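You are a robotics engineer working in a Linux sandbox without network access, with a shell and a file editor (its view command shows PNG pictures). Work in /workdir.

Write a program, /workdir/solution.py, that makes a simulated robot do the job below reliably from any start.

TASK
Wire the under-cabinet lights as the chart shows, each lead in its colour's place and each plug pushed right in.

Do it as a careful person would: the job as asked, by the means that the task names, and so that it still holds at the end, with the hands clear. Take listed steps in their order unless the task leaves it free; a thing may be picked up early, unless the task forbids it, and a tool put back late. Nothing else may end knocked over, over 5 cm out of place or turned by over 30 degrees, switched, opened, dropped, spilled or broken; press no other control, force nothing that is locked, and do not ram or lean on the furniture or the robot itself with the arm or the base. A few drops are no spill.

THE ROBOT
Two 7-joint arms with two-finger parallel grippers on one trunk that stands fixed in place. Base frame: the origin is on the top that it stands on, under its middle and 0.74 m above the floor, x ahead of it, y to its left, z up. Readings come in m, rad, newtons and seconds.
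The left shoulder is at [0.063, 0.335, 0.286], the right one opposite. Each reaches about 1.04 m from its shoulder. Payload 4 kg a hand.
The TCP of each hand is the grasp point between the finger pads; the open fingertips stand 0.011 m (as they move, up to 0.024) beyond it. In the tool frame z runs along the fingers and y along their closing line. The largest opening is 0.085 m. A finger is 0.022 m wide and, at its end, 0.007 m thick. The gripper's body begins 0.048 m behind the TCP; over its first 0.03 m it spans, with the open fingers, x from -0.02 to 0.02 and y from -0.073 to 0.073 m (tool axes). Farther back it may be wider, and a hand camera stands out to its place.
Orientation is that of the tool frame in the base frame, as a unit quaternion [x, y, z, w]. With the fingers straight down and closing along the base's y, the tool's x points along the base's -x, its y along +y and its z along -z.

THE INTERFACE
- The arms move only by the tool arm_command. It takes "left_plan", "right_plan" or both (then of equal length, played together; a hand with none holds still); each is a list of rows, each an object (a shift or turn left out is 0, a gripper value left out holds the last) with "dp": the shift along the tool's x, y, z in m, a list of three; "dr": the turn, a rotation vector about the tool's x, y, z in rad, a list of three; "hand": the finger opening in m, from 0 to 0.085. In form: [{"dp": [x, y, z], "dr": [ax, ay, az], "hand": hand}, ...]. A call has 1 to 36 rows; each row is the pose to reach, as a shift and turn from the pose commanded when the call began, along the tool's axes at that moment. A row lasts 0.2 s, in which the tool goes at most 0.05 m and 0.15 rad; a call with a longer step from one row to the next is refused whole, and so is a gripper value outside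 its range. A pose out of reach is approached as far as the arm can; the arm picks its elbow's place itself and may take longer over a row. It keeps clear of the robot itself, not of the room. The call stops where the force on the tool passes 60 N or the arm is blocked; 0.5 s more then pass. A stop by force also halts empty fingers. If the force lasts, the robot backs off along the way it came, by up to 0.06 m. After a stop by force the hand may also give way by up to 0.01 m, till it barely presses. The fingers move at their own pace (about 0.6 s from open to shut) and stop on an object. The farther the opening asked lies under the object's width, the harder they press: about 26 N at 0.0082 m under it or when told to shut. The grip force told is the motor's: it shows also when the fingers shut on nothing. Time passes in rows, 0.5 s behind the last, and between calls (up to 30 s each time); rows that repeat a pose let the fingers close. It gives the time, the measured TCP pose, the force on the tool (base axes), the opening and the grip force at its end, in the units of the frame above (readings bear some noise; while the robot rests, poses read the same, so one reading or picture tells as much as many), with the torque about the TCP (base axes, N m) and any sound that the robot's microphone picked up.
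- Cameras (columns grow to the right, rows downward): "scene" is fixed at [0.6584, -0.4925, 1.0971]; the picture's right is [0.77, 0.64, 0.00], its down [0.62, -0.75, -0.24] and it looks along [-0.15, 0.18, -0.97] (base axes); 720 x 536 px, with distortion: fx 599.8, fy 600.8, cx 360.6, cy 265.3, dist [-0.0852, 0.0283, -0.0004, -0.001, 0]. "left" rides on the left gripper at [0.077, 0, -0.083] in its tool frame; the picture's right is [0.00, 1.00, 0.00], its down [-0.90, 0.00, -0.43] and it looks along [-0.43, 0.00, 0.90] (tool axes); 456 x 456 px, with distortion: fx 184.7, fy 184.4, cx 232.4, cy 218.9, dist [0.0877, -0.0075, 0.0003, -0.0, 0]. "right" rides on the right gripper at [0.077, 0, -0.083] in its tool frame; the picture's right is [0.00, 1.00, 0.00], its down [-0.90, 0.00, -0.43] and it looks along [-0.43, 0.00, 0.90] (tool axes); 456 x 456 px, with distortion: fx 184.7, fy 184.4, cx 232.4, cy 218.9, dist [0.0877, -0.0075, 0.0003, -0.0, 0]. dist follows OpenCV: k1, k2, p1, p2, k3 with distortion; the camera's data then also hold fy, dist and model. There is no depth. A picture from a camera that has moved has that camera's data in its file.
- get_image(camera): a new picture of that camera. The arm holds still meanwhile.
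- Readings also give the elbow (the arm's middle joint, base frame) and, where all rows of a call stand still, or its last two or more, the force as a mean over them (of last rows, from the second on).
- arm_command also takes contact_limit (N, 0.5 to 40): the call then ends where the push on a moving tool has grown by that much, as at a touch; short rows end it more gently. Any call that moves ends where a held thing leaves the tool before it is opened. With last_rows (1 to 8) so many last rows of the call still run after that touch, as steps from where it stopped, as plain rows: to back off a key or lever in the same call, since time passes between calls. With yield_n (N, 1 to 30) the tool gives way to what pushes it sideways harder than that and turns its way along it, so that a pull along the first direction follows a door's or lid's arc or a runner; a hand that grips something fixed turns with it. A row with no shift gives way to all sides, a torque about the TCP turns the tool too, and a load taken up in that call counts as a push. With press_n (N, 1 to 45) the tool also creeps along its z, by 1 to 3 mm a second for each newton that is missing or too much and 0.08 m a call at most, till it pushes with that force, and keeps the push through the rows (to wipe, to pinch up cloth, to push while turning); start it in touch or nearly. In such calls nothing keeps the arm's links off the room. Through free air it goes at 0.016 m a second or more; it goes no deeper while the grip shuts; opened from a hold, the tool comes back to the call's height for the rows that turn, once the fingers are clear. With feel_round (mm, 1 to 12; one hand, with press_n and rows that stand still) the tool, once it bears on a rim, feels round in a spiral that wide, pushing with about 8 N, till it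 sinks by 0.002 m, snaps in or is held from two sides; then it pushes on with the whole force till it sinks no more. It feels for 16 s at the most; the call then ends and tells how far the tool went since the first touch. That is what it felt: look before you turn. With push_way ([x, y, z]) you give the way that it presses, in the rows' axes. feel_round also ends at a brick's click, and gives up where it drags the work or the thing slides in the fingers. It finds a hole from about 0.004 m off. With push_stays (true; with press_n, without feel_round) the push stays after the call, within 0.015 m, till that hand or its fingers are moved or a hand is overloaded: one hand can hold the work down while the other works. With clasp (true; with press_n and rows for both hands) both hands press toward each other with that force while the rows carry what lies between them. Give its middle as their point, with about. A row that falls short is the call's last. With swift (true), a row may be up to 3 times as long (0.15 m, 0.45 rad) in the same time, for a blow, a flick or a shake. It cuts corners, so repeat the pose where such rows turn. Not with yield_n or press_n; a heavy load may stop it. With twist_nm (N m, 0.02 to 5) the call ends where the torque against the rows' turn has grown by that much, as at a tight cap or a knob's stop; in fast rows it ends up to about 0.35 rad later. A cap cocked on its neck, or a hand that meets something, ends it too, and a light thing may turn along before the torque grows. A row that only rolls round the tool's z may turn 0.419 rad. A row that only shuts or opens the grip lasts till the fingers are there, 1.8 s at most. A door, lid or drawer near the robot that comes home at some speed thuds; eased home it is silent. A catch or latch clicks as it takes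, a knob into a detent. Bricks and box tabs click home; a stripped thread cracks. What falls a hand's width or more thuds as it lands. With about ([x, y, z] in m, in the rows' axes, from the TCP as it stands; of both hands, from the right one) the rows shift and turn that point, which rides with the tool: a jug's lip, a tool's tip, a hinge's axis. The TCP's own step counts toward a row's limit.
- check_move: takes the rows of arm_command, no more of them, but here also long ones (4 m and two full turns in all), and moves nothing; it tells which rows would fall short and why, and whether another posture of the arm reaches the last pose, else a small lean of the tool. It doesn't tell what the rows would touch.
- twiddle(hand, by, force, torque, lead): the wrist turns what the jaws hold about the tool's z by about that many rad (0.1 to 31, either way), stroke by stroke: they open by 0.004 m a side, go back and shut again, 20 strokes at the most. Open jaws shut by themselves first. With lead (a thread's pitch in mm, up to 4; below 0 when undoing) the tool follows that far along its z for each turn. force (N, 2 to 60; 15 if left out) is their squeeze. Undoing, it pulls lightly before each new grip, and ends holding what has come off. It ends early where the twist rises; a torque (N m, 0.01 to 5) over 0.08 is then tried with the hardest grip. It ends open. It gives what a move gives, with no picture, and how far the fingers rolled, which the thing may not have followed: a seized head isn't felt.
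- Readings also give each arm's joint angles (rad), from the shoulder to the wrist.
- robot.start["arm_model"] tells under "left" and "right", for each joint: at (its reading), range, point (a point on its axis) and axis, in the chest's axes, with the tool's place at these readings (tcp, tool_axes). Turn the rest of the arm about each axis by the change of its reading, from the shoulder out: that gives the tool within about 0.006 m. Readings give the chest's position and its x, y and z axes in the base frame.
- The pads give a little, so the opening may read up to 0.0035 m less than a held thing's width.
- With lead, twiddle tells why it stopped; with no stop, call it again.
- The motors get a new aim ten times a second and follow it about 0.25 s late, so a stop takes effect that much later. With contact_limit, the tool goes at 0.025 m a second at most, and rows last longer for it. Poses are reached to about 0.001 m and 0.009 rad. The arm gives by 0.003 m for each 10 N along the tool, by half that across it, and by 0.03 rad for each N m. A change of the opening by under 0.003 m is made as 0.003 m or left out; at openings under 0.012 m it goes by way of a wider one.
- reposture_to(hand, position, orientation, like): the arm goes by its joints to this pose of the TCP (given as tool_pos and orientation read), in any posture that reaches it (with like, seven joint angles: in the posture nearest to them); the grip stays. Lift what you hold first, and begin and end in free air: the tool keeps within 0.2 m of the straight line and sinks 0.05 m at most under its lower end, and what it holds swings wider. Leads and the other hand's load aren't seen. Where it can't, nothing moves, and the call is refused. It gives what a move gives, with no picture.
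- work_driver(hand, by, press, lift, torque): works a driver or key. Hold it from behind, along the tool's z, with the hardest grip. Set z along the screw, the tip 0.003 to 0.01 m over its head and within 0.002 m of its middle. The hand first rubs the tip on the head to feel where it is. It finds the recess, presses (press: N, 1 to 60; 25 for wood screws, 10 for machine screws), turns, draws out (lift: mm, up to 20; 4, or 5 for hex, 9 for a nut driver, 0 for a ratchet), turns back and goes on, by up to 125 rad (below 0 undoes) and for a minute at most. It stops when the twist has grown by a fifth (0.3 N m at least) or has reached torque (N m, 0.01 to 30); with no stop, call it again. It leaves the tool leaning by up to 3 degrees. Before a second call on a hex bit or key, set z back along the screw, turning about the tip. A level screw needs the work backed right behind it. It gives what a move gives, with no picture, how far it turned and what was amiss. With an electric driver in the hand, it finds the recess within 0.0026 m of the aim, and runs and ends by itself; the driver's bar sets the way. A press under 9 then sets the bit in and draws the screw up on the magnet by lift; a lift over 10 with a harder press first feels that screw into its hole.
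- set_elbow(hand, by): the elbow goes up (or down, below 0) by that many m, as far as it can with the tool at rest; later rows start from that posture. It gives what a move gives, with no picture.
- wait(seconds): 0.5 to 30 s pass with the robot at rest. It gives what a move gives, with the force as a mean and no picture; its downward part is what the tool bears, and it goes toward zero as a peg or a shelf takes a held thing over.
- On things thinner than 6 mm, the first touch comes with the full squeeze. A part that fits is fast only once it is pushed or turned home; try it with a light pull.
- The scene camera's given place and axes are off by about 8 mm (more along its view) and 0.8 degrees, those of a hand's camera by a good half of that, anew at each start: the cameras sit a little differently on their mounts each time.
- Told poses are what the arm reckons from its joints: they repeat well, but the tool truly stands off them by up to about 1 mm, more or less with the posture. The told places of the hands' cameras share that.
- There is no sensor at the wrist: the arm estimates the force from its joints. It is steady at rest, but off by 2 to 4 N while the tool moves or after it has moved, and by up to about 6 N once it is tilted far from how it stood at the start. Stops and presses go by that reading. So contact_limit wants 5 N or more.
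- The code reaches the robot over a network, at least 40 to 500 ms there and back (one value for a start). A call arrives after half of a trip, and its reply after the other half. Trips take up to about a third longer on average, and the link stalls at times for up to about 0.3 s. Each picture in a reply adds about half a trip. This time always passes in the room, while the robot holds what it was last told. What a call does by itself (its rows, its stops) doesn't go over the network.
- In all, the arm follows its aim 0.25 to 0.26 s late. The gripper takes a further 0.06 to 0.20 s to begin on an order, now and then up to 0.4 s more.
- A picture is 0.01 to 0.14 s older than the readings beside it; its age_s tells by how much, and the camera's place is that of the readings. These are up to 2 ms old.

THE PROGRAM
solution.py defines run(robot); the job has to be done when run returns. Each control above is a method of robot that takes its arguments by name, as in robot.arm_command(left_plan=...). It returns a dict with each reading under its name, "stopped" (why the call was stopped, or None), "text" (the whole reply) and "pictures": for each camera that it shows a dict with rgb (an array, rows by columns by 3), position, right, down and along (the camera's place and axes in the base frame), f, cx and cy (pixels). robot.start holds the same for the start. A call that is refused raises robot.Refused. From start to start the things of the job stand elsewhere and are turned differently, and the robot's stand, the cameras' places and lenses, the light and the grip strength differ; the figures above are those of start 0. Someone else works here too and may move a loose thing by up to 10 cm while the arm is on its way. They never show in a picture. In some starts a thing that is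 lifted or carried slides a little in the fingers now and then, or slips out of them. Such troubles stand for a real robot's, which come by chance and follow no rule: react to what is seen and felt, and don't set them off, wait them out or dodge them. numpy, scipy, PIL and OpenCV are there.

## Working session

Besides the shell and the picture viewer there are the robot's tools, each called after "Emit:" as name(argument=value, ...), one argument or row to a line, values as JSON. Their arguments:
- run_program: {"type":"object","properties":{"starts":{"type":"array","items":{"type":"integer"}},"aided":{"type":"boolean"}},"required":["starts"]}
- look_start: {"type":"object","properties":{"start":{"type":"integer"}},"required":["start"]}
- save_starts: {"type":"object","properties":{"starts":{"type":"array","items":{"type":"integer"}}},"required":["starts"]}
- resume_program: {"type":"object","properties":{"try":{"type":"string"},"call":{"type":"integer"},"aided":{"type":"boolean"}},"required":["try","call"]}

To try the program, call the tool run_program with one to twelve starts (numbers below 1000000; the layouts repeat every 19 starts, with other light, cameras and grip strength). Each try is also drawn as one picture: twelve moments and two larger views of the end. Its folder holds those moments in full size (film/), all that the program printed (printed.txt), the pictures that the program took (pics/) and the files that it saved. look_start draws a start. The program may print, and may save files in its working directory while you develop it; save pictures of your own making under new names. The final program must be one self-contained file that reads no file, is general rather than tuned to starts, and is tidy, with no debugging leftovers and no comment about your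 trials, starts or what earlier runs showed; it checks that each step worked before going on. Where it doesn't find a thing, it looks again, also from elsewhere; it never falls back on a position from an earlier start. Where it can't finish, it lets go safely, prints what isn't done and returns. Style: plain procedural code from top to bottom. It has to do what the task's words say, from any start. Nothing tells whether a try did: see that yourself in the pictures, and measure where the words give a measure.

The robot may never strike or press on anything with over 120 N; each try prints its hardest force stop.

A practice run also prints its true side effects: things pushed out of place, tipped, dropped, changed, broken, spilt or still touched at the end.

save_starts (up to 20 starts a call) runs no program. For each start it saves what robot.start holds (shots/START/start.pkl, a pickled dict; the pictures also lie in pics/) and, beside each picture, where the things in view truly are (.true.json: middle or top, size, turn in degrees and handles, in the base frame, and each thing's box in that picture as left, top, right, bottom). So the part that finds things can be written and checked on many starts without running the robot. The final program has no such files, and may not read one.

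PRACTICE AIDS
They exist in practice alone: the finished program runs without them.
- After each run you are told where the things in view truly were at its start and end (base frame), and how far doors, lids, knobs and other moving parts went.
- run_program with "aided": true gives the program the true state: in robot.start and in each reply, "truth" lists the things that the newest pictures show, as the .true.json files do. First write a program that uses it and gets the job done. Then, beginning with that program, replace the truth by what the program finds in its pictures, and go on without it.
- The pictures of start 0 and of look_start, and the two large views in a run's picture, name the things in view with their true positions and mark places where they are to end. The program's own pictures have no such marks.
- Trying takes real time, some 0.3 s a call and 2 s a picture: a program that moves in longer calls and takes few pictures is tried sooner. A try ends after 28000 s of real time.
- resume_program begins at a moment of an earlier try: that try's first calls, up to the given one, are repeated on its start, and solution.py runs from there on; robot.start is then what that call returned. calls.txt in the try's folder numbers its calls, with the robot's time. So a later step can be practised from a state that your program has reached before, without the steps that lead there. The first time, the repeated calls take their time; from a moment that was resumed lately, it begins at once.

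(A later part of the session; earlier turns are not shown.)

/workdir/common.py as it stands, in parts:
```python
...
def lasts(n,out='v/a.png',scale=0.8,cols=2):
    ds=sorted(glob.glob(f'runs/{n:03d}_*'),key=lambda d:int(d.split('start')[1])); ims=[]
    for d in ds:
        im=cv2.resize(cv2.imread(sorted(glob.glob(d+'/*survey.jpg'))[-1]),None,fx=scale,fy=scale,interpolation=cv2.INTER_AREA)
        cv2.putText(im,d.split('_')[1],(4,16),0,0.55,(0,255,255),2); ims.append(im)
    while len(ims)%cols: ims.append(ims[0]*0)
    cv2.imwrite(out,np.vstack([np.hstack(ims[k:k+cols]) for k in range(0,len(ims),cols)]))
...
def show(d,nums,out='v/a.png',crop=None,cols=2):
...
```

Emit:
run_program(
  starts=[60,63,65,69,72,74,75,64,71,58,68,70],
)

```text
start 60: the program ran to its end; ended at 650 s after 287 calls; force stops 0; side effects: none; picture: runs/025_start60/film.png
truly, at the start (base frame, m): black lead middle [0.246, -0.367, 0.003]; black plug middle [0.332, -0.337, 0.007], turned 136.0 degrees; black plug middle [0.311, -0.303, 0.007], turned -64.0 degrees; blue lead middle [0.455, -0.33, 0.003]; blue plug middle [0.546, -0.32, 0.007], turned 118.0 degrees; blue plug middle [0.533, -0.282, 0.007], turned -83.0 degrees; white lead middle [0.814, -0.281, 0.002]; white plug middle [0.695, -0.32, 0.007], turned 102.0 degrees; white plug middle [0.689, -0.28, 0.007], turned -86.0 degrees; white lead middle [0.436, -0.407, 0.002]; white plug middle [0.562, -0.409, 0.007], turned 101.0 degrees; white plug middle [0.557, -0.37, 0.007], turned -86.0 degrees; white lead middle [0.776, -0.414, 0.002]; white plug middle [0.65, -0.419, 0.007], turned 86.0 degrees; white plug middle [0.655, -0.379, 0.007], turned -101.0 degrees; wiring chart middle [0.644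, 0.001, 0.133], turned 2.0 degrees
truly, at the end (base frame, m): black lead middle [0.359, -0.336, 0.018]; black plug middle [0.393, -0.249, 0.032], turned 9.0 degrees; black plug middle [0.328, -0.249, 0.032], turned 139.0 degrees; blue lead middle [0.466, -0.336, 0.018]; blue plug middle [0.5, -0.249, 0.032], turned 10.0 degrees; blue plug middle [0.437, -0.249, 0.031], turned 51.0 degrees; white lead middle [0.769, -0.344, 0.015]; white plug middle [0.624, -0.249, 0.032], turned -16.0 degrees; white plug middle [0.914, -0.249, 0.031], turned -4.0 degrees; white lead middle [0.629, -0.365, 0.015]; white plug middle [0.715, -0.249, 0.032], turned 52.0 degrees; white plug middle [0.542, -0.249, 0.032], turned 166.0 degrees; white lead middle [0.7, -0.357, 0.013]; white plug middle [0.583, -0.249, 0.03], turned 11.0 degrees; white plug middle [0.815, -0.249, 0.032], turned -7.0 degrees; leaflet middle [0.59, 0.221, 0.133], turned 180.0 degrees
STEPS +R+pc+v+++++++|

start 63: the program ran to its end; ended at 607 s after 279 calls; force stops 0; side effects: none; picture: runs/025_start63/film.png
truly, at the start (base frame, m): black lead middle [0.228, -0.249, 0.003]; black plug middle [0.309, -0.291, 0.007], turned 90.0 degrees; black plug middle [0.319, -0.252, 0.007], turned -108.0 degrees; blue lead middle [0.372, -0.246, 0.003]; blue plug middle [0.439, -0.267, 0.007], turned 73.0 degrees; blue plug middle [0.454, -0.23, 0.007], turned -122.0 degrees; white lead middle [0.752, -0.24, 0.002]; white plug middle [0.629, -0.267, 0.007], turned 96.0 degrees; white plug middle [0.627, -0.227, 0.007], turned -92.0 degrees; white lead middle [0.424, -0.353, 0.002]; white plug middle [0.544, -0.316, 0.007], turned 120.0 degrees; white plug middle [0.526, -0.28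, 0.007], turned -68.0 degrees; white lead middle [0.762, -0.34, 0.002]; white plug middle [0.64, -0.367, 0.007], turned 96.0 degrees; white plug middle [0.638, -0.327, 0.007], turned -92.0 degrees; wiring chart middle [0.502, 0.044, 0.133], turned -4.0 degrees
truly, at the end (base frame, m): black lead middle [0.309, -0.286, 0.018]; black plug middle [0.343, -0.198, 0.032], turned 4.0 degrees; black plug middle [0.278, -0.199, 0.032], turned 39.0 degrees; blue lead middle [0.425, -0.273, 0.015]; blue plug middle [0.45, -0.198, 0.031], turned 172.0 degrees; blue plug middle [0.387, -0.199, 0.032], turned 152.0 degrees; white lead middle [0.723, -0.294, 0.014]; white plug middle [0.574, -0.199, 0.032], turned -13.0 degrees; white plug middle [0.865, -0.199, 0.031], turned -4.0 degrees; white lead middle [0.579, -0.315, 0.015]; white plug middle [0.665, -0.199, 0.032], turned 147.0 degrees; white plug middle [0.492, -0.199, 0.032], turned 163.0 degrees; white lead middle [0.648, -0.307, 0.012]; white plug middle [0.533, -0.199, 0.03], turned 91.0 degrees; white plug middle [0.765, -0.199, 0.032], turned -12.0 degrees; leaflet middle [0.54, 0.271, 0.133], turned 180.0 degrees
STEPS +++R++++c+c++|

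start 65: the program ran to its end; ended at 949 s after 396 calls; force stops 0; side effects: none; picture: runs/025_start65/film.png
truly, at the start (base frame, m): black lead middle [0.17, -0.239, 0.003]; black plug middle [0.259, -0.257, 0.007], turned 105.0 degrees; black plug middle [0.259, -0.217, 0.007], turned -95.0 degrees; blue lead middle [0.366, -0.295, 0.003]; blue plug middle [0.452, -0.264, 0.007], turned 130.0 degrees; blue plug middle [0.431, -0.231, 0.007], turned -65.0 degrees; white lead middle [0.787, -0.234, 0.002]; white plug middle [0.663, -0.253, 0.007], turned 93.0 degrees; white plug middle [0.663, -0.212, 0.007], turned -95.0 degrees; white lead middle [0.38, -0.349, 0.003]; white plug middle [0.505, -0.365, 0.007], turned -88.0 degrees; white plug middle [0.503, -0.325, 0.007], turned -86.0 degrees; white lead middle [0.696, -0.285, 0.002]; white plug middle [0.588, -0.284, 0.007], turned 110.0 degrees; white plug middle [0.576, -0.245, 0.007], turned -78.0 degrees; wiring chart middle [0.467, 0.032, 0.133], turned -2.0 degrees
truly, at the end (base frame, m): black lead middle [0.309, -0.286, 0.018]; black plug middle [0.343, -0.199, 0.032], turned 10.0 degrees; black plug middle [0.278, -0.199, 0.031], turned 61.0 degrees; blue lead middle [0.416, -0.286, 0.018]; blue plug middle [0.45, -0.199, 0.032], turned 8.0 degrees; blue plug middle [0.386, -0.199, 0.032], turned 58.0 degrees; white lead middle [0.745, -0.244, 0.02]; white plug middle [0.574, -0.198, 0.031], turned -1.0 degrees; white plug middle [0.865, -0.199, 0.031], turned -3.0 degrees; white lead middle [0.578, -0.315, 0.016]; white plug middle [0.665, -0.199, 0.032], turned 122.0 degrees; white plug middle [0.492, -0.199, 0.032], turned 166.0 degrees; white lead middle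 [0.635, -0.3, 0.013]; white plug middle [0.533, -0.199, 0.031], turned -179.0 degrees; white plug middle [0.765, -0.199, 0.032], turned -23.0 degrees; leaflet middle [0.54, 0.271, 0.133], turned 180.0 degrees
STEPS +++rx|dcR+pc+|d++c+++|+|

start 69: the program ran to its end; ended at 907 s after 403 calls; force stops 0; side effects: none; picture: runs/025_start69/film.png
truly, at the start (base frame, m): black lead middle [0.318, -0.243, 0.003]; black plug middle [0.408, -0.262, 0.007], turned 32.0 degrees; black plug middle [0.407, -0.222, 0.007], turned -122.0 degrees; blue lead middle [0.411, -0.257, 0.003]; blue plug middle [0.494, -0.276, 0.007], turned 86.0 degrees; blue plug middle [0.5, -0.237, 0.007], turned 123.0 degrees; white lead middle [0.785, -0.221, 0.002]; white plug middle [0.671, -0.266, 0.007], turned 110.0 degrees; white plug middle [0.658, -0.228, 0.007], turned -73.0 degrees; white lead middle [0.3, -0.377, 0.002]; white plug middle [0.422, -0.347, 0.007], turned -67.0 degrees; white plug middle [0.407, -0.311, 0.007], turned -67.0 degrees; white lead middle [0.693, -0.382, 0.001]; white plug middle [0.582, -0.324, 0.007], turned 53.0 degrees; white plug middle [0.606, -0.292, 0.007], turned 53.0 degrees; wiring chart middle [0.532, 0.043, 0.133], turned -3.0 degrees
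truly, at the end (base frame, m): black lead middle [0.309, -0.286, 0.016]; black plug middle [0.343, -0.198, 0.031], turned 1.0 degrees; black plug middle [0.278, -0.198, 0.031], turned -36.0 degrees; blue lead middle [0.39, -0.269, 0.015]; blue plug middle [0.45, -0.198, 0.031], turned -3.0 degrees; blue plug middle [0.387, -0.199, 0.031], turned -178.0 degrees; white lead middle [0.714, -0.282, 0.019]; white plug middle [0.574, -0.199, 0.03], turned 1.0 degrees; white plug middle [0.864, -0.199, 0.031], turned -1.0 degrees; white lead middle [0.583, -0.313, 0.013]; white plug middle [0.665, -0.199, 0.031], turned 2.0 degrees; white plug middle [0.492, -0.199, 0.032], turned 13.0 degrees; white lead middle [0.648, -0.307, 0.013]; white plug middle [0.533, -0.199, 0.031], turned -5.0 degrees; white plug middle [0.764, -0.199, 0.031], turned -4.0 degrees; leaflet middle [0.54, 0.271, 0.133], turned 180.0 degrees
STEPS ++R+v++|dr+e++pc+c++|??fR+|

start 72: the program ran to its end; ended at 801 s after 368 calls; force stops 0; side effects: none; picture: runs/025_start72/film.png
truly, at the start (base frame, m): black lead middle [0.245, -0.226, 0.015]; black plug middle [0.329, -0.251, 0.009], turned 70.0 degrees; black plug middle [0.331, -0.223, 0.007], turned 94.0 degrees; blue lead middle [0.432, -0.223, 0.003]; blue plug middle [0.507, -0.271, 0.007], turned 71.0 degrees; blue plug middle [0.523, -0.234, 0.007], turned -120.0 degrees; white lead middle [0.781, -0.257, 0.002]; white plug middle [0.655, -0.259, 0.007], turned 85.0 degrees; white plug middle [0.661, -0.219, 0.007], turned -103.0 degrees; white lead middle [0.284, -0.26, 0.002]; white plug middle [0.405, -0.295, 0.007], turned 94.0 degrees; white plug middle [0.409, -0.256, 0.007], turned -103.0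 degrees; white lead middle [0.688, -0.367, 0.002]; white plug middle [0.565, -0.346, 0.007], turned 72.0 degrees; white plug middle [0.578, -0.307, 0.007], turned -121.0 degrees; wiring chart middle [0.62, 0.05, 0.133], turned -3.0 degrees
truly, at the end (base frame, m): black lead middle [0.313, -0.28, 0.024]; black plug middle [0.343, -0.198, 0.031], turned 180.0 degrees; black plug middle [0.278, -0.199, 0.032], turned -156.0 degrees; blue lead middle [0.383, -0.227, 0.015]; blue plug middle [0.45, -0.199, 0.031], turned -179.0 degrees; blue plug middle [0.387, -0.198, 0.031], turned 175.0 degrees; white lead middle [0.72, -0.294, 0.013]; white plug middle [0.574, -0.199, 0.032], turned -117.0 degrees; white plug middle [0.865, -0.199, 0.031], turned 2.0 degrees; white lead middle [0.569, -0.312, 0.015]; white plug middle [0.665, -0.199, 0.031], turned 10.0 degrees; white plug middle [0.492, -0.199, 0.032], turned 160.0 degrees; white lead middle [0.648, -0.307, 0.014]; white plug middle [0.533, -0.199, 0.032], turned -13.0 degrees; white plug middle [0.765, -0.199, 0.031], turned -4.0 degrees; leaflet middle [0.54, 0.271, 0.133], turned 180.0 degrees
STEPS R+R+pcR++++??fc+??fgc+R++|

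start 74: the program ran to its end; ended at 560 s after 257 calls; force stops 0; side effects: none; picture: runs/025_start74/film.png
truly, at the start (base frame, m): black lead middle [0.243, -0.269, 0.003]; black plug middle [0.334, -0.26, 0.007], turned 112.0 degrees; black plug middle [0.322, -0.222, 0.007], turned -79.0 degrees; blue lead middle [0.395, -0.249, 0.003]; blue plug middle [0.476, -0.262, 0.007], turned 92.0 degrees; blue plug middle [0.478, -0.222, 0.007], turned -99.0 degrees; white lead middle [0.823, -0.28, 0.002]; white plug middle [0.698, -0.27, 0.007], turned 79.0 degrees; white plug middle [0.707, -0.231, 0.007], turned -109.0 degrees; white lead middle [0.412, -0.292, 0.004]; white plug middle [0.519, -0.335, 0.007], turned 59.0 degrees; white plug middle [0.54, -0.301, 0.007], turned 61.0 degrees; white lead middle [0.826, -0.367, 0.002]; white plug middle [0.701, -0.358, 0.007], turned 80.0 degrees; white plug middle [0.71, -0.318, 0.007], turned -108.0 degrees; wiring chart middle [0.535, 0.03, 0.133], turned -1.0 degrees
truly, at the end (base frame, m): black lead middle [0.359, -0.286, 0.018]; black plug middle [0.393, -0.199, 0.032], turned 9.0 degrees; black plug middle [0.328, -0.199, 0.032], turned 66.0 degrees; blue lead middle [0.468, -0.279, 0.016]; blue plug middle [0.5, -0.199, 0.032], turned 118.0 degrees; blue plug middle [0.437, -0.199, 0.032], turned 30.0 degrees; white lead middle [0.77, -0.295, 0.015]; white plug middle [0.624, -0.199, 0.031], turned -8.0 degrees; white plug middle [0.914, -0.199, 0.031], turned -3.0 degrees; white lead middle [0.651, -0.31, 0.016]; white plug middle [0.715, -0.199, 0.032], turned 33.0 degrees; white plug middle [0.542, -0.198, 0.031], turned 165.0 degrees; white lead middle [0.691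, -0.306, 0.012]; white plug middle [0.583, -0.199, 0.03], turned 159.0 degrees; white plug middle [0.815, -0.198, 0.031], turned -6.0 degrees; leaflet middle [0.59, 0.271, 0.133], turned 180.0 degrees
STEPS ++++c++++++|

start 75: the program ran to its end; ended at 685 s after 275 calls; force stops 1, the hardest at 60 N; side effects: none; picture: runs/025_start75/film.png
truly, at the start (base frame, m): black lead middle [0.186, -0.27, 0.003]; black plug middle [0.276, -0.258, 0.007], turned 124.0 degrees; black plug middle [0.262, -0.221, 0.007], turned -76.0 degrees; blue lead middle [0.377, -0.266, 0.006]; blue plug middle [0.472, -0.258, 0.007], turned 105.0 degrees; blue plug middle [0.45, -0.217, 0.007], turned 89.0 degrees; white lead middle [0.81, -0.258, 0.002]; white plug middle [0.685, -0.26, 0.007], turned 85.0 degrees; white plug middle [0.691, -0.22, 0.007], turned -103.0 degrees; white lead middle [0.423, -0.278, 0.002]; white plug middle [0.524, -0.35, 0.007], turned 110.0 degrees; white plug middle [0.544, -0.315, 0.007], turned -122.0 degrees; white lead middle [0.738, -0.33, 0.002]; white plug middle [0.614, -0.349, 0.007], turned 92.0 degrees; white plug middle [0.614, -0.309, 0.007], turned -95.0 degrees; wiring chart middle [0.515, 0.038, 0.133], turned 0.0 degrees
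truly, at the end (base frame, m): black lead middle [0.309, -0.286, 0.018]; black plug middle [0.343, -0.199, 0.032], turned 8.0 degrees; black plug middle [0.278, -0.199, 0.032], turned 62.0 degrees; blue lead middle [0.417, -0.286, 0.018]; blue plug middle [0.45, -0.199, 0.032], turned 13.0 degrees; blue plug middle [0.387, -0.199, 0.032], turned 148.0 degrees; white lead middle [0.728, -0.277, 0.018]; white plug middle [0.574, -0.2, 0.03], turned 18.0 degrees; white plug middle [0.865, -0.199, 0.031], turned -4.0 degrees; white lead middle [0.58, -0.315, 0.016]; white plug middle [0.665, -0.199, 0.032], turned 150.0 degrees; white plug middle [0.492, -0.199, 0.032], turned 159.0 degrees; white lead middle [0.643, -0.307, 0.016]; white plug middle [0.533, -0.199, 0.031], turned -8.0 degrees; white plug middle [0.765, -0.198, 0.031], turned -2.0 degrees; leaflet middle [0.54, 0.271, 0.133], turned 180.0 degrees
STEPS +++++++pc+++|

start 64: the program ran to its end; ended at 958 s after 387 calls; force stops 0; side effects: none; picture: runs/025_start64/film.png
truly, at the start (base frame, m): black lead middle [0.192, -0.233, 0.003]; black plug middle [0.28, -0.255, 0.007], turned 102.0 degrees; black plug middle [0.282, -0.215, 0.007], turned -97.0 degrees; blue lead middle [0.439, -0.242, 0.003]; blue plug middle [0.527, -0.264, 0.007], turned 97.0 degrees; blue plug middle [0.528, -0.225, 0.007], turned -105.0 degrees; white lead middle [0.813, -0.229, 0.002]; white plug middle [0.691, -0.258, 0.007], turned 97.0 degrees; white plug middle [0.688, -0.218, 0.007], turned -90.0 degrees; white lead middle [0.275, -0.332, 0.002]; white plug middle [0.4, -0.342, 0.007], turned 97.0 degrees; white plug middle [0.397, -0.303, 0.007], turned -90.0 degrees; white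 lead middle [0.615, -0.344, 0.002]; white plug middle [0.492, -0.372, 0.007], turned 97.0 degrees; white plug middle [0.49, -0.331, 0.007], turned -91.0 degrees; wiring chart middle [0.632, 0.03, 0.133], turned 1.0 degrees
truly, at the end (base frame, m): black lead middle [0.31, -0.286, 0.018]; black plug middle [0.343, -0.199, 0.032], turned 5.0 degrees; black plug middle [0.278, -0.199, 0.032], turned 21.0 degrees; blue lead middle [0.418, -0.286, 0.017]; blue plug middle [0.45, -0.199, 0.032], turned 18.0 degrees; blue plug middle [0.387, -0.199, 0.03], turned -128.0 degrees; white lead middle [0.72, -0.294, 0.015]; white plug middle [0.574, -0.199, 0.032], turned -7.0 degrees; white plug middle [0.865, -0.199, 0.032], turned -4.0 degrees; white lead middle [0.589, -0.31, 0.015]; white plug middle [0.665, -0.199, 0.032], turned 143.0 degrees; white plug middle [0.492, -0.199, 0.032], turned 168.0 degrees; white lead middle [0.65, -0.307, 0.015]; white plug middle [0.533, -0.199, 0.032], turned -6.0 degrees; white plug middle [0.765, -0.199, 0.031], turned -8.0 degrees; leaflet middle [0.54, 0.271, 0.133], turned 180.0 degrees
STEPS vv++++R++pc+c?cpc++R+|

start 71: the program ran to its end; ended at 955 s after 404 calls; force stops 0; side effects: none; picture: runs/025_start71/film.png
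truly, at the start (base frame, m): black lead middle [0.266, -0.279, 0.003]; black plug middle [0.347, -0.321, 0.007], turned 88.0 degrees; black plug middle [0.357, -0.282, 0.007], turned -109.0 degrees; blue lead middle [0.426, -0.268, 0.005]; blue plug middle [0.505, -0.306, 0.007], turned 75.0 degrees; blue plug middle [0.517, -0.268, 0.007], turned 82.0 degrees; white lead middle [0.786, -0.298, 0.003]; white plug middle [0.667, -0.326, 0.007], turned 103.0 degrees; white plug middle [0.659, -0.286, 0.007], turned -80.0 degrees; white lead middle [0.47, -0.319, 0.002]; white plug middle [0.595, -0.313, 0.007], turned 105.0 degrees; white plug middle [0.587, -0.274, 0.007], turned -83.0 degrees; white lead middle [0.872, -0.341, 0.002]; white plug middle [0.746, -0.349, 0.007], turned 90.0 degrees; white plug middle [0.75, -0.309, 0.007], turned -103.0 degrees; wiring chart middle [0.491, -0.011, 0.133], turned 0.0 degrees
truly, at the end (base frame, m): black lead middle [0.358, -0.336, 0.019]; black plug middle [0.393, -0.248, 0.031], turned 1.0 degrees; black plug middle [0.328, -0.248, 0.032], turned 7.0 degrees; blue lead middle [0.431, -0.312, 0.015]; blue plug middle [0.5, -0.249, 0.032], turned 6.0 degrees; blue plug middle [0.437, -0.248, 0.031], turned 178.0 degrees; white lead middle [0.695, -0.356, 0.012]; white plug middle [0.815, -0.248, 0.031], turned 0.0 degrees; white lead middle [0.628, -0.365, 0.013]; white plug middle [0.715, -0.249, 0.031], turned 103.0 degrees; white plug middle [0.542, -0.248, 0.031], turned -177.0 degrees; white lead middle [0.771, -0.343, 0.012]; white plug middle [0.915, -0.248, 0.031], turned 3.0 degrees; leaflet middle [0.59, 0.221, 0.133], turned 180.0 degrees; white sample box right front ear middle [0.446, 0.379, 0.002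], turned to -0.0 degrees (shut 90.0, open 0.0); wiring chart middle [0.491, -0.011, 0.133], turned 0.0 degrees
truly, parts that move: white sample box right front ear turns from 90 (shut) to 0 (open) degrees: -0 at the start, -0 to -0 on the way, -0 at the end
STEPS ++R+++R+pc+?gc?f?f|dc+++|+|

start 58: the program ran to its end; ended at 646 s after 277 calls; force stops 0; side effects: none; picture: runs/025_start58/film.png
truly, at the start (base frame, m): black lead middle [0.234, -0.284, 0.003]; black plug middle [0.323, -0.306, 0.007], turned 102.0 degrees; black plug middle [0.324, -0.266, 0.007], turned -97.0 degrees; blue lead middle [0.438, -0.283, 0.003]; blue plug middle [0.527, -0.304, 0.007], turned 99.0 degrees; blue plug middle [0.527, -0.264, 0.007], turned -103.0 degrees; white lead middle [0.674, -0.358, 0.002]; white plug middle [0.557, -0.395, 0.007], turned 98.0 degrees; white plug middle [0.546, -0.356, 0.007], turned -88.0 degrees; white lead middle [0.319, -0.396, 0.002]; white plug middle [0.444, -0.407, 0.007], turned 97.0 degrees; white plug middle [0.441, -0.367, 0.007], turned -90.0 degrees; white lead middle [0.789, -0.336, 0.003]; white plug middle [0.669, -0.349, 0.007], turned -96.0 degrees; white plug middle [0.662, -0.31, 0.007], turned -100.0 degrees; wiring chart middle [0.57, -0.005, 0.133], turned 1.0 degrees
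truly, at the end (base frame, m): black lead middle [0.309, -0.336, 0.018]; black plug middle [0.343, -0.249, 0.032], turned 6.0 degrees; black plug middle [0.278, -0.249, 0.032], turned 13.0 degrees; blue lead middle [0.416, -0.336, 0.016]; blue plug middle [0.45, -0.249, 0.03], turned -9.0 degrees; blue plug middle [0.387, -0.248, 0.031], turned 4.0 degrees; white lead middle [0.649, -0.357, 0.014]; white plug middle [0.533, -0.248, 0.031], turned -8.0 degrees; white plug middle [0.765, -0.249, 0.032], turned -61.0 degrees; white lead middle [0.577, -0.353, 0.018]; white plug middle [0.491, -0.249, 0.032], turned 167.0 degrees; white plug middle [0.665, -0.249, 0.032], turned 157.0 degrees; white lead middle [0.72, -0.344, 0.014]; white plug middle [0.574, -0.249, 0.032], turned -119.0 degrees; white plug middle [0.865, -0.249, 0.032], turned -5.0 degrees; leaflet middle [0.54, 0.221, 0.133], turned 180.0 degrees
STEPS ++++++cc+R+++|

start 68: the program ran to its end; ended at 618 s after 271 calls; force stops 0; side effects: none; picture: runs/025_start68/film.png
truly, at the start (base frame, m): black lead middle [0.226, -0.283, 0.003]; black plug middle [0.314, -0.259, 0.007], turned 131.0 degrees; black plug middle [0.296, -0.224, 0.007], turned -68.0 degrees; blue lead middle [0.407, -0.221, 0.003]; blue plug middle [0.493, -0.252, 0.007], turned 92.0 degrees; blue plug middle [0.498, -0.212, 0.007], turned -110.0 degrees; white lead middle [0.752, -0.232, 0.003]; white plug middle [0.632, -0.255, 0.007], turned 108.0 degrees; white plug middle [0.624, -0.22, 0.007], turned -92.0 degrees; white lead middle [0.288, -0.36, 0.002]; white plug middle [0.413, -0.37, 0.007], turned 97.0 degrees; white plug middle [0.41, -0.33, 0.007], turned -90.0 degrees; white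 lead middle [0.706, -0.293, 0.003]; white plug middle [0.598, -0.36, 0.007], turned -67.0 degrees; white plug middle [0.584, -0.323, 0.007], turned -67.0 degrees; wiring chart middle [0.657, 0.027, 0.133], turned 1.0 degrees
truly, at the end (base frame, m): black lead middle [0.309, -0.286, 0.018]; black plug middle [0.343, -0.198, 0.032], turned 6.0 degrees; black plug middle [0.278, -0.199, 0.032], turned 18.0 degrees; blue lead middle [0.421, -0.286, 0.028]; blue plug middle [0.45, -0.199, 0.032], turned 7.0 degrees; blue plug middle [0.388, -0.199, 0.032], turned 73.0 degrees; white lead middle [0.718, -0.258, 0.022]; white plug middle [0.574, -0.199, 0.031], turned -172.0 degrees; white plug middle [0.864, -0.199, 0.031], turned -3.0 degrees; white lead middle [0.577, -0.315, 0.016]; white plug middle [0.665, -0.198, 0.032], turned 6.0 degrees; white plug middle [0.492, -0.198, 0.031], turned 3.0 degrees; white lead middle [0.68, -0.264, 0.021]; white plug middle [0.534, -0.199, 0.032], turned -28.0 degrees; white plug middle [0.765, -0.199, 0.032], turned -165.0 degrees; leaflet middle [0.54, 0.271, 0.133], turned 180.0 degrees
STEPS ++++++??f+?+++|

start 70: the program ran to its end; ended at 585 s after 260 calls; force stops 0; side effects: none; picture: runs/025_start70/film.png
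truly, at the start (base frame, m): black lead middle [0.152, -0.239, 0.003]; black plug middle [0.238, -0.266, 0.007], turned 98.0 degrees; black plug middle [0.242, -0.227, 0.007], turned -101.0 degrees; blue lead middle [0.446, -0.298, 0.003]; blue plug middle [0.532, -0.269, 0.007], turned 134.0 degrees; blue plug middle [0.511, -0.235, 0.007], turned -80.0 degrees; white lead middle [0.769, -0.254, 0.002]; white plug middle [0.645, -0.268, 0.007], turned 91.0 degrees; white plug middle [0.646, -0.228, 0.007], turned -97.0 degrees; white lead middle [0.313, -0.32, 0.003]; white plug middle [0.436, -0.346, 0.007], turned 93.0 degrees; white plug middle [0.438, -0.306, 0.007], turned -6.0 degrees; white lead middle [0.784, -0.396, -0.005]; white plug middle [0.662, -0.365, 0.007], turned 64.0 degrees; white plug middle [0.68, -0.329, 0.007], turned 64.0 degrees; wiring chart middle [0.497, 0.031, 0.133], turned 1.0 degrees
truly, at the end (base frame, m): black lead middle [0.309, -0.286, 0.017]; black plug middle [0.343, -0.198, 0.032], turned 9.0 degrees; black plug middle [0.278, -0.198, 0.031], turned -33.0 degrees; blue lead middle [0.417, -0.286, 0.017]; blue plug middle [0.45, -0.198, 0.031], turned 140.0 degrees; blue plug middle [0.387, -0.198, 0.031], turned 17.0 degrees; white lead middle [0.72, -0.294, 0.015]; white plug middle [0.574, -0.199, 0.031], turned -172.0 degrees; white plug middle [0.865, -0.199, 0.031], turned -4.0 degrees; white lead middle [0.579, -0.315, 0.016]; white plug middle [0.665, -0.198, 0.032], turned 161.0 degrees; white plug middle [0.492, -0.199, 0.032], turned 173.0 degrees; white lead middle [0.652, -0.306, 0.013]; white plug middle [0.533, -0.198, 0.031], turned -7.0 degrees; white plug middle [0.765, -0.199, 0.032], turned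 -3.0 degrees; leaflet middle [0.54, 0.271, 0.133], turned 180.0 degrees
STEPS +++++++R+vR++|
```

```bash
cd /workdir; grep -n -B8 -A6 "passed\|60 N\|blocked" runs/025_start75/log.txt | cut -c1-230 | head -50; grep -h SOCKETS runs/025*/log.txt | cut -c1-260; python3 -c "
from common import *
lasts(25,scale=0.78)"
```

```text
150-  #167 t=437 survey [285.2, -356.1, 175.2] F [1.4, -1.5, 0.5] o 0.0245 0.0 q3 0.202
151-LEADS 15 white 1 ['light 1'] 12(0.90,0.84) 7.6s
152-  #169 t=451 look_closely [532.1, -194.6, 137.5] F [0.3, -0.5, 0.4] o 0.0245 0.0 q3 0.7
153-  #170 t=453 look_closely [569.3, -171.3, 92.1] F [0.8, 0.1, 0.1] o 0.0245 0.0 q3 0.764
154-CLOSE 16 0.84 c68/79 [0.0, 4.0, 2.0] [573.8, -247.3] 93 [2.0, -0.4]
155-  #172 t=456 come_down [575.4, -250.5, 75.3] F [-0.2, -0.9, 0.7] o 0.0205 0.1 q3 0.74
156-  #173 t=459 come_down [575.1, -249.6, 27.3] F [-0.2, 0.3, 5.1] o 0.0205 0.1 q3 0.684
157-  #174 t=460 come_down [575.2, -249.7, 27.5] F [-1.1, 0.6, 3.5] o 0.0205 0.0 q3 0.684
158:  #175 t=463 pick_up [577.6, -251.1, 32.5] F [0.2, 1.7, 1.5] o 0.0022 35.6 q3 0.693 stops so far: 1, the hardest at 60 N stopped in row 1 (right hand): the force on the tool passed its limit at 60 N (the reading
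159:  #176 t=464 let_go [577.7, -251.6, 33.2] F [0.1, -0.8, 0.0] o 0.0202 0.1 q3 0.693 stops so far: 1, the hardest at 60 N
160:  #177 t=466 let_go [580.0, -253.4, 116.9] F [-0.3, -0.1, -0.8] o 0.0202 0.1 q3 0.764 stops so far: 1, the hardest at 60 N
161-PICK splitter 1 None
162:  #178 t=471 survey [789.9, -339.7, 158.5] F [0.1, -0.6, -0.7] o 0.0241 0.1 q3 0.122 stops so far: 1, the hardest at 60 N
163:  #179 t=472 survey [831.5, -356.4, 167.3] F [-1.7, -1.2, 0.3] o 0.0241 0.1 q3 0.017 stops so far: 1, the hardest at 60 N
164:  #181 t=475 survey [665.3, -356.4, 177.6] F [1.3, -0.5, 0.8] o 0.0241 0.0 q3 0.044 stops so far: 1, the hardest at 60 N
165:  #183 t=477 survey [443.9, -356.9, 176.7] F [0.3, -1.6, -0.4] o 0.0241 0.1 q3 0.035 stops so far: 1, the hardest at 60 N
166:  #185 t=479 survey [285.3, -356.6, 174.3] F [1.8, -0.9, -1.1] o 0.0241 0.0 q3 0.03 stops so far: 1, the hardest at 60 N
167-LEADS 17 white 1 ['light 1'] 14(0.90,0.85) 7.2s
168:  #187 t=493 look_closely [502.7, -192.3, 131.4] F [-0.4, -0.8, 0.1] o 0.0241 0.2 q3 0.489 stops so far: 1, the hardest at 60 N
169:  #188 t=494 look_closely [503.1, -192.0, 91.5] F [-0.5, -0.8, -1.8] o 0.0241 0.0 q3 0.454 stops so far: 1, the hardest at 60 N
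170-CLOSE 18 0.82 c146/110 [0.0, 4.0, 4.0] [538.3, -260.8] 117 [0.1, -0.2]
171-PULL 19 ([550.8, -284.3, 24.0], [-2.6, -44.9, -0.0])
172:  #190 t=498 come_down [550.8, -284.4, 70.9] F [-0.2, -1.0, -0.8] o 0.0148 0.1 q3 0.428 stops so far: 1, the hardest at 60 N
173:  #191 t=501 come_down [550.7, -284.2, 24.3] F [0.8, -0.6, 0.8] o 0.0148 0.0 q3 0.387 stops so far: 1, the hardest at 60 N stopped in row 10 (right hand): the force on the tool changed by as much as was asked; the
174:  #192 t=502 come_down [550.8, -284.2, 24.3] F [0.4, -0.5, 2.4] o 0.0148 0.0 q3 0.387 stops so far: 1, the hardest at 60 N
175:  #193 t=503 pull_cable [550.5, -284.2, 24.8] F [0.8, -0.2, -0.1] o 0.0148 0.1 q3 0.387 stops so far: 1, the hardest at 60 N
176:  #194 t=504 pull_cable [550.9, -284.2, 25.4] F [1.1, -0.1, 0.5] o 0.0072 35.2 q3 0.389 stops so far: 1, the hardest at 60 N
177:  #195 t=508 pull_cable [548.4, -329.2, 28.9] F [0.1, -0.4, 0.2] o 0.0072 35.8 q3 0.384 stops so far: 1, the hardest at 60 N
178:  #196 t=510 let_go [548.5, -329.0, 28.9] F [0.2, -0.7, 0.2] o 0.0148 0.1 q3 0.384 stops so far: 1, the hardest at 60 N
179:  #197 t=512 let_go [548.5, -329.0, 110.2] F [0.2, -0.9, -1.3] o 0.0148 0.0 q3 0.447 stops so far: 1, the hardest at 60 N
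180:  #198 t=517 survey [285.5, -355.9, 175.0] F [0.7, -0.3, -1.7] o 0.0241 0.1 q3 -0.141 stops so far: 1, the hardest at 60 N
181:  #200 t=519 survey [444.1, -356.3, 176.8] F [-0.4, -1.0, -0.5] o 0.0241 0.2 q3 -0.141 stops so far: 1, the hardest at 60 N
182:  #202 t=522 survey [664.4, -356.4, 177.6] F [1.0, -0.3, 0.7] o 0.0241 0.0 q3 -0.094 stops so far: 1, the hardest at 60 N
183:  #204 t=525 survey [830.2, -357.9, 168.3] F [-1.2, 0.6, 0.7] o 0.0241 0.1 q3 -0.098 stops so far: 1, the hardest at 60 N
184-LEADS 20 white 1 ['light 1'] 7(0.90,0.91) 7.4s
185:  #206 t=539 look_closely [498.1, -239.7, 132.2] F [1.9, -0.6, -0.4] o 0.0241 0.0 q3 0.546 stops so far: 1, the hardest at 60 N
186:  #207 t=540 look_closely [498.5, -239.7, 91.8] F [-0.1, -0.5, 0.7] o 0.0241 0.0 q3 0.504 stops so far: 1, the hardest at 60 N
187-CLOSE 21 0.93 c0/1 [0.0, 4.0, 4.0] [537.2, -306.4] 120 [-1.0, 0.3]
188:  #209 t=543 come_down [536.5, -308.5, 75.4] F [1.0, -0.6, 0.7] o 0.0209 0.1 q3 0.497 stops so far: 1, the hardest at 60 N
189:  #210 t=546 come_down [536.8, -308.1, 25.3] F [1.1, -0.6, -0.5] o 0.0209 0.1 q3 0.442 stops so far: 1, the hardest at 60 N
190:  #211 t=548 pick_up [536.6, -308.2, 25.1] F [1.1, -0.5, -0.5] o 0.0137 35.8 q3 0.442 stops so far: 1, the hardest at 60 N
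191:  #212 t=551 pick_up [536.3, -308.0, 76.1] F [0.5, 0.7, -1.3] o 0.0137 36.1 q3 0.492 stops so far: 1, the hardest at 60 N
192-PICK splitter 1 ([0.0, 0.0, 0.0], [-2.1, -0.0, 18.1])
193:  #213 t=556 carry [491.3, -226.5, 48.9] F [1.2, -1.1, 0.3] o 0.0137 36.1 q3 0.602 stops so far: 1, the hardest at 60 N
194:  #214 t=558 push_in [491.3, -214.5, 48.8] F [0.2, -0.8, -0.9] o 0.0137 35.8 q3 0.604 stops so far: 1, the hardest at 60 N
195:  #215 t=563 push_in [491.8, -199.1, 50.2] F [-0.3, -3.1, -0.7] o 0.0137 36.3 q3 0.654 the right tool went since the first touch: [0.0002, 0.0077, 0.001] heard: snap stops so far: 1, the hardest at 60 N stopped in row 8 (right
196-PUSH splitter 1 True [492.1, -184.6, 31.0]
197:  #216 t=564 let_go [491.8, -199.1, 50.2] F [-0.5, -1.9, -0.7] o 0.0245 0.1 q3 0.654 stops so far: 1, the hardest at 60 N
198:  #217 t=566 let_go [491.9, -197.0, 110.0] F [-1.5, -0.2, -1.5] o 0.0245 0.0 q3 0.728 stops so far: 1, the hardest at 60 N
199:  #218 t=571 survey [367.8, -329.8, 165.6] F [0.0, 0.7, -0.7] o 0.0245 0.1 q3 0.112 stops so far: 1, the hardest at 60 N
SOCKETS {'light 1': -1.3, 'light 2': -1.2, 'light 3': -1.3, 'splitter IN': -0.4, 'splitter 1': -1.2, 'splitter 2': -1.3, 'splitter 3': -1.1, 'driver OUT': -0.3, 'dimmer IN': -0.7, 'dimmer OUT': -0.4} seated 10 pops 0 set()
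SOCKETS {'light 1': -1.6, 'light 2': -1.8, 'light 3': -1.8, 'splitter IN': -0.9, 'splitter 1': -1.6, 'splitter 2': -1.3, 'splitter 3': -1.8, 'driver OUT': -0.9, 'dimmer IN': -0.8, 'dimmer OUT': -0.8} seated 10 pops 0 set()
SOCKETS {'light 1': -1.5, 'light 2': -1.7, 'light 3': -1.4, 'splitter IN': -1.2, 'splitter 1': -1.5, 'splitter 2': -1.4, 'splitter 3': -1.4, 'driver OUT': -0.5, 'dimmer IN': -1.0, 'dimmer OUT': -0.6} seated 10 pops 0 set()
SOCKETS {'light 1': -1.2, 'light 2': -1.4, 'light 3': -1.0, 'splitter IN': -0.9, 'splitter 1': -1.5, 'splitter 2': -1.6, 'splitter 3': -1.4, 'driver OUT': -0.8, 'dimmer IN': -1.1, 'dimmer OUT': -0.7} seated 10 pops 0 set()
SOCKETS {'light 3': -1.5, 'splitter IN': -0.3, 'splitter 3': inf, 'dimmer OUT': -0.3} seated 3 pops 0 {'splitter 3'}
SOCKETS {'light 2': -1.2, 'light 3': -1.3, 'splitter IN': -0.2, 'splitter 3': inf, 'dimmer OUT': -0.4} seated 5 pops 1 set()
SOCKETS {'light 1': -1.1, 'light 2': -1.3, 'light 3': -1.1, 'splitter IN': -0.5, 'splitter 1': -1.0, 'splitter 2': -1.1, 'driver OUT': -0.4, 'dimmer IN': -0.6, 'dimmer OUT': -0.3} seated 9 pops 0 set()
SOCKETS {'light 1': -0.9, 'light 2': -1.5, 'light 3': -1.2, 'splitter IN': -0.6, 'splitter 1': -1.2, 'splitter 2': -1.1, 'splitter 3': -1.5, 'driver OUT': -0.1, 'dimmer IN': -0.5, 'dimmer OUT': -0.3} seated 10 pops 0 set()
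SOCKETS {'light 1': -1.1, 'light 2': -1.0, 'light 3': -1.3, 'splitter IN': -0.5, 'splitter 1': -1.4, 'splitter 2': -0.9, 'splitter 3': -0.9, 'driver OUT': -0.9, 'dimmer IN': -0.9, 'dimmer OUT': 0.3} seated 10 pops 0 set()
SOCKETS {'light 2': -1.5, 'light 3': -1.7, 'splitter IN': -1.1, 'splitter 3': inf, 'dimmer OUT': 12.5} seated 5 pops 1 set()
SOCKETS {'light 1': -1.3, 'light 2': -1.5, 'light 3': -1.7, 'splitter IN': -0.8, 'splitter 1': -1.3, 'splitter 2': -1.4, 'driver OUT': -0.8, 'dimmer IN': -0.9, 'dimmer OUT': -0.5} seated 9 pops 0 set()
SOCKETS {'light 1': -1.2, 'light 2': -1.2, 'light 3': -1.1, 'splitter IN': -0.8, 'splitter 1': -1.3, 'splitter 2': -1.4, 'splitter 3': -1.1, 'driver OUT': -0.8, 'dimmer IN': -0.8, 'dimmer OUT': -0.4} seated 10 pops 0 set()
SOCKETS {'light 1': -1.2, 'light 2': -1.2, 'light 3': -1.6, 'splitter IN': -1.0, 'splitter 1': -1.4, 'splitter 2': -1.6, 'splitter 3': -1.3, 'driver OUT': -1.0, 'dimmer IN': -1.0, 'dimmer OUT': -1.0} seated 10 pops 0 set()
SOCKETS {'light 1': -1.5, 'light 2': -1.8, 'light 3': -1.8, 'splitter IN': -0.4, 'splitter 2': inf, 'splitter 3': -1.1, 'dimmer OUT': -1.1} seated 7 pops 1 set()
SOCKETS {'light 1': -1.8, 'light 2': -2.1, 'light 3': -1.8, 'splitter IN': -0.8, 'splitter 1': -1.7, 'splitter 3': -1.3, 'driver OUT': -1.2, 'dimmer IN': -1.1, 'dimmer OUT': -1.2} seated 9 pops 0 set()
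SOCKETS {'light 1': -1.5, 'light 2': -1.9, 'light 3': -1.7, 'splitter IN': -0.6, 'splitter 1': -1.6, 'splitter 2': -1.5, 'splitter 3': -1.2, 'driver OUT': -1.0, 'dimmer IN': -1.2, 'dimmer OUT': -1.1} seated 10 pops 0 set()
SOCKETS {'light 1': -1.3, 'light 2': -1.2, 'light 3': -2.1, 'splitter IN': -0.8, 'splitter 1': -1.4, 'splitter 2': -1.2, 'splitter 3': -1.1, 'driver OUT': -0.4, 'dimmer IN': -0.7, 'dimmer OUT': -0.3} seated 10 pops 0 set()
SOCKETS {'light 1': -1.1, 'light 2': -0.8, 'light 3': -1.0, 'splitter IN': -0.5, 'splitter 1': -1.3, 'splitter 2': -0.6, 'splitter 3': -0.9, 'driver OUT': -0.8, 'dimmer IN': -0.8, 'dimmer OUT': -0.2} seated 10 pops 0 set()
SOCKETS {'light 1': -1.3, 'light 2': -1.6, 'light 3': -1.9, 'splitter IN': -0.6, 'splitter 1': -1.4, 'splitter 2': -1.6, 'splitter 3': -0.5, 'driver OUT': -0.5, 'dimmer IN': -0.7, 'dimmer OUT': -0.1} seated 10 pops 0 set()
```

View /workdir/v/a.png

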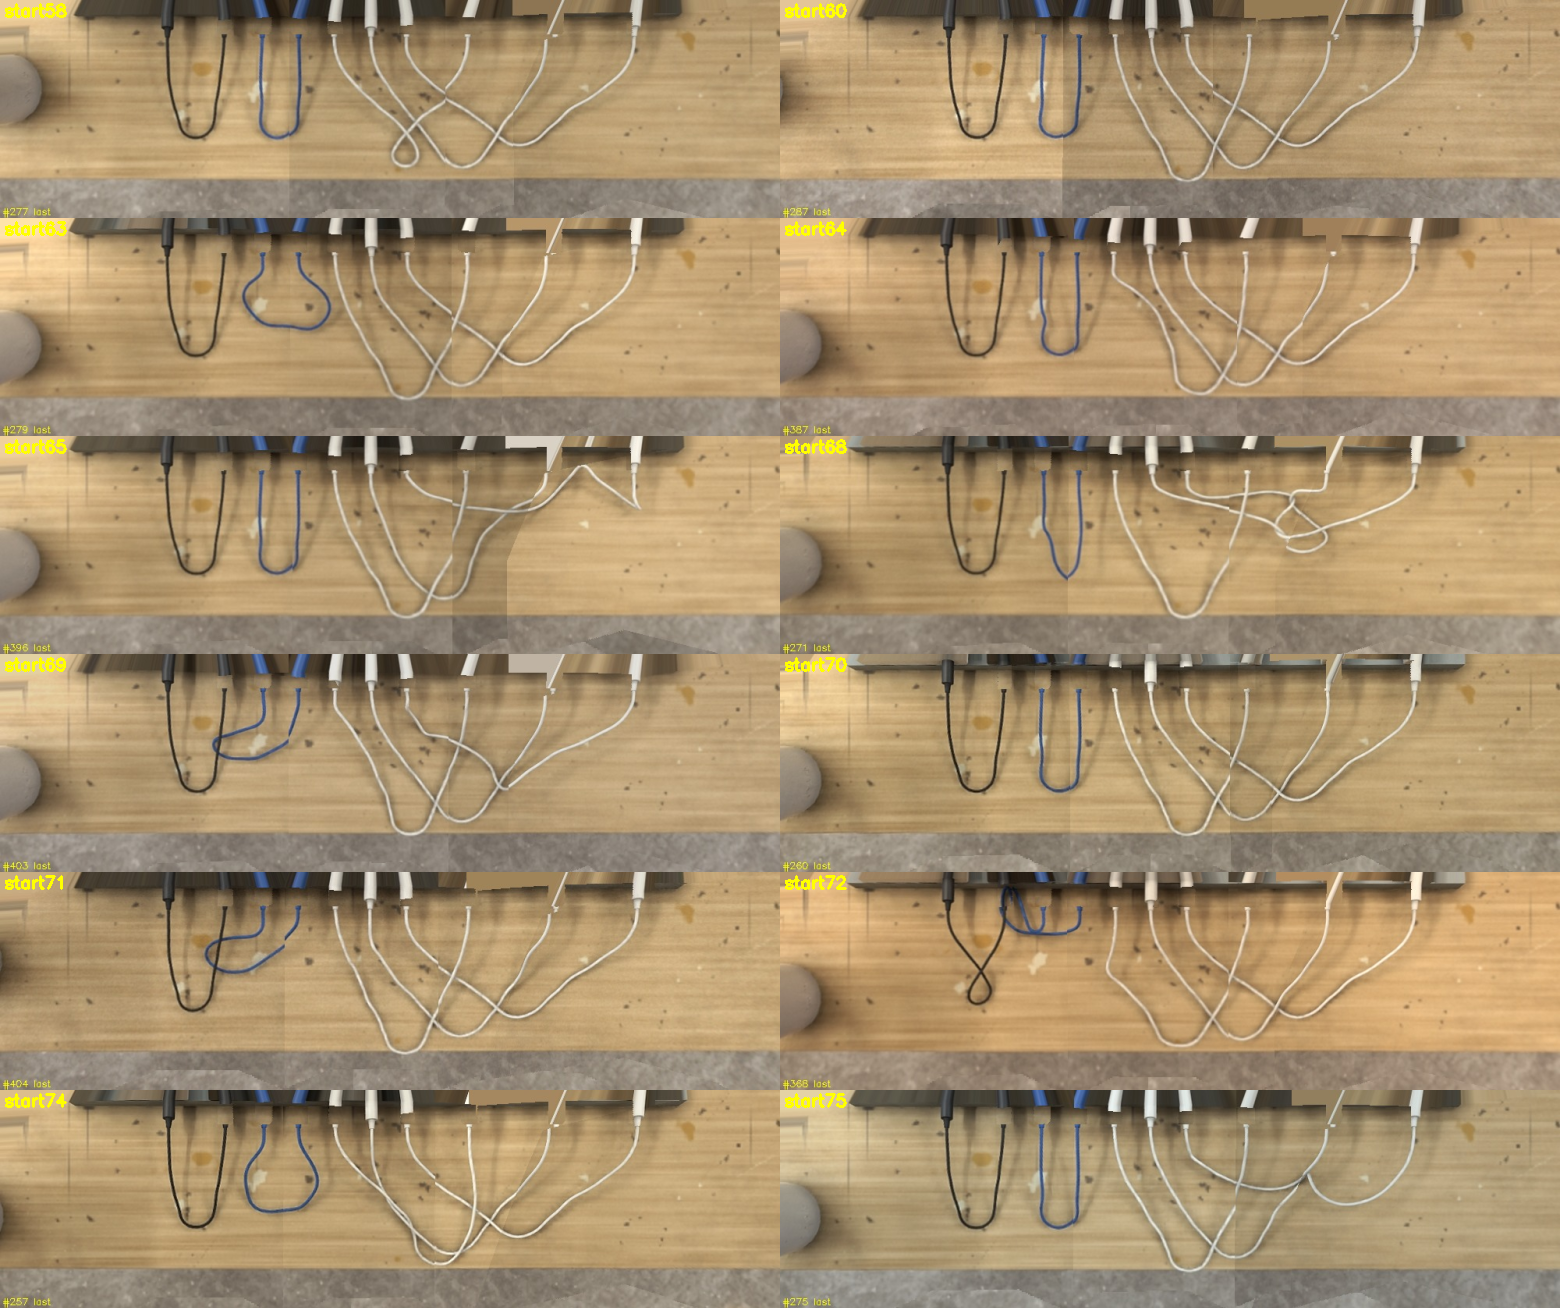

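```bash
cd /workdir && sed -n 158p runs/025_start75/log.txt | cut -c150-; grep -n "175" runs/025_start75/calls.txt | head -3; for s in 65 69 71; do echo == $s; grep -n -B7 -A1 "heard: .*pop" runs/025_start$s/log.txt | cut -c1-200; done; python3 -c "
from common import *
show('025_start75',[15,16,17,18,19],crop=(250,750))"
```

```text
): the force on the tool passed its limit at 60 N (the reading
175:175 462.7 s arm_command
== 65
179-  #201 t=525 look_closely [535.3, -270.9, 90.9] F [-1.9, 0.7, -1.9] o 0.0241 0.1 q3 0.211
180-CLOSE 19 0.89 c94/3 [0.0, 4.0, 4.0] [607.0, -240.5] -157 [-1.2, -1.3]
181-  #203 t=528 come_down [607.9, -241.1, 75.4] F [-1.6, 0.6, 0.2] o 0.0208 0.1 q3 0.202
182-  #204 t=531 come_down [607.0, -241.2, 24.7] F [0.1, -1.3, 0.3] o 0.0208 0.1 q3 0.202
183-  #205 t=532 pick_up [607.0, -241.1, 24.9] F [-0.8, -0.6, 0.2] o 0.0139 28.5 q3 0.201
184-  #206 t=535 pick_up [605.6, -241.6, 74.7] F [-2.7, 0.9, -5.1] o 0.0139 28.8 q3 0.211
185-PICK light 2 ([0.0, 0.0, 0.0], [-1.4, 0.0, 17.9])
186:  #207 t=542 carry [734.9, -238.5, 70.9] F [-1.9, 0.1, -0.5] o 0.0139 28.2 q3 0.599 heard: pop stopped in row 14 (right hand): the force on the tool changed by as much as was asked; the
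187-  #208 t=544 carry [694.5, -239.5, 75.3] F [-3.6, -0.7, -1.3] o 0.0139 28.5 q3 0.593
== 69
116-  #131 t=318 come_down [607.7, -293.4, 76.1] F [-0.2, 0.6, 1.5] o 0.0234 0.0 q3 0.339
117-  #132 t=321 come_down [607.7, -293.3, 25.4] F [-1.8, -1.3, 1.8] o 0.0234 0.0 q3 0.335
118-  #133 t=322 pick_up [607.5, -293.0, 25.3] F [-2.1, -0.7, 2.1] o 0.014 28.8 q3 0.335
119-  #134 t=325 pick_up [607.2, -290.9, 75.2] F [-2.7, 1.6, -2.2] o 0.014 29.0 q3 0.356
120-PICK light 2 ([0.0, 0.0, 0.0], [-2.4, 0.0, 18.3])
121-  #135 t=328 carry [645.5, -270.2, 70.0] F [-5.4, 1.1, -1.0] o 0.014 29.2 q3 0.422 stopped in row 5 (right hand): the force on the tool changed by as much as was asked; the 
122-  #136 t=330 carry [612.3, -290.4, 76.8] F [-0.5, -1.1, -0.4] o 0.014 29.1 q3 0.422
123:  #137 t=340 carry [765.3, -229.8, 62.1] F [-2.2, -0.6, 0.6] o 0.014 28.5 q3 0.553 heard: pop
124-  #138 t=341 carry [765.3, -228.8, 50.5] F [-1.3, -2.5, 1.7] o 0.014 29.1 q3 0.55
--
147-  #162 t=383 rock_home [386.7, -205.8, 46.1] F [-1.9, -22.1, -0.7] o 0.0136 28.6 q3 0.724
148-  #163 t=385 rock_home [386.5, -202.0, 44.5] F [-4.2, -22.7, 3.9] o 0.0136 29.3 q3 0.614
149-  #164 t=387 rock_home [386.5, -201.0, 43.3] F [-0.8, -25.0, 1.3] o 0.0136 28.7 q3 0.515
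150-  #165 t=389 rock_home [386.5, -198.2, 46.7] F [-0.5, -24.7, 0.1] o 0.0136 29.1 q3 0.709
151-  #166 t=392 rock_home [386.4, -196.2, 47.4] F [2.3, -25.7, -0.3] o 0.0136 28.7 q3 0.803
152-  #167 t=394 rock_home [386.6, -196.4, 45.6] F [-0.2, -25.1, 0.7] o 0.0136 29.0 q3 0.707
153-  #168 t=396 ease_off [386.7, -196.7, 45.4] F [1.7, -1.6, 0.5] o 0.0136 29.0 q3 0.686
154:  #169 t=398 draw_out [385.3, -227.9, 46.5] F [-3.4, -0.5, 0.6] o 0.0136 28.8 q3 0.672 heard: pop
155-  #170 t=401 carry [384.6, -228.4, 46.2] F [-2.8, -0.4, 0.7] o 0.0136 28.9 q3 0.67
== 71
226-PULL 27 ([613.7, -347.0, 24.0], [-28.0, -58.7, -0.0])
227-  #256 t=657 come_down [623.2, -351.3, 95.4] F [-1.8, -1.5, 0.5] o 0.0151 0.1 q3 0.775
228-  #257 t=658 come_down [613.7, -346.4, 71.3] F [-2.4, -0.6, 0.5] o 0.0151 0.1 q3 0.782
229-  #258 t=661 come_down [613.8, -346.6, 24.1] F [-2.5, -1.0, 2.4] o 0.0151 0.6 q3 0.733 stopped in row 10 (right hand): the force on the tool changed by as much as was asked; the
230-  #259 t=662 come_down [614.2, -346.4, 24.1] F [-2.6, 0.4, 4.0] o 0.0151 0.1 q3 0.73
231-  #260 t=663 pull_cable [614.0, -346.7, 24.1] F [-2.2, -0.8, 1.9] o 0.0151 0.0 q3 0.73
232-  #261 t=664 pull_cable [613.9, -346.7, 25.1] F [-2.0, -1.0, 1.0] o 0.0027 28.1 q3 0.731
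233:  #262 t=668 pull_cable [586.1, -405.3, 29.5] F [-2.1, 0.1, 1.3] o 0.0027 27.6 q3 0.717 heard: pop
234-  #263 t=670 let_go [586.1, -405.3, 29.3] F [-2.2, -0.1, 1.4] o 0.0148 0.0 q3 0.716
```

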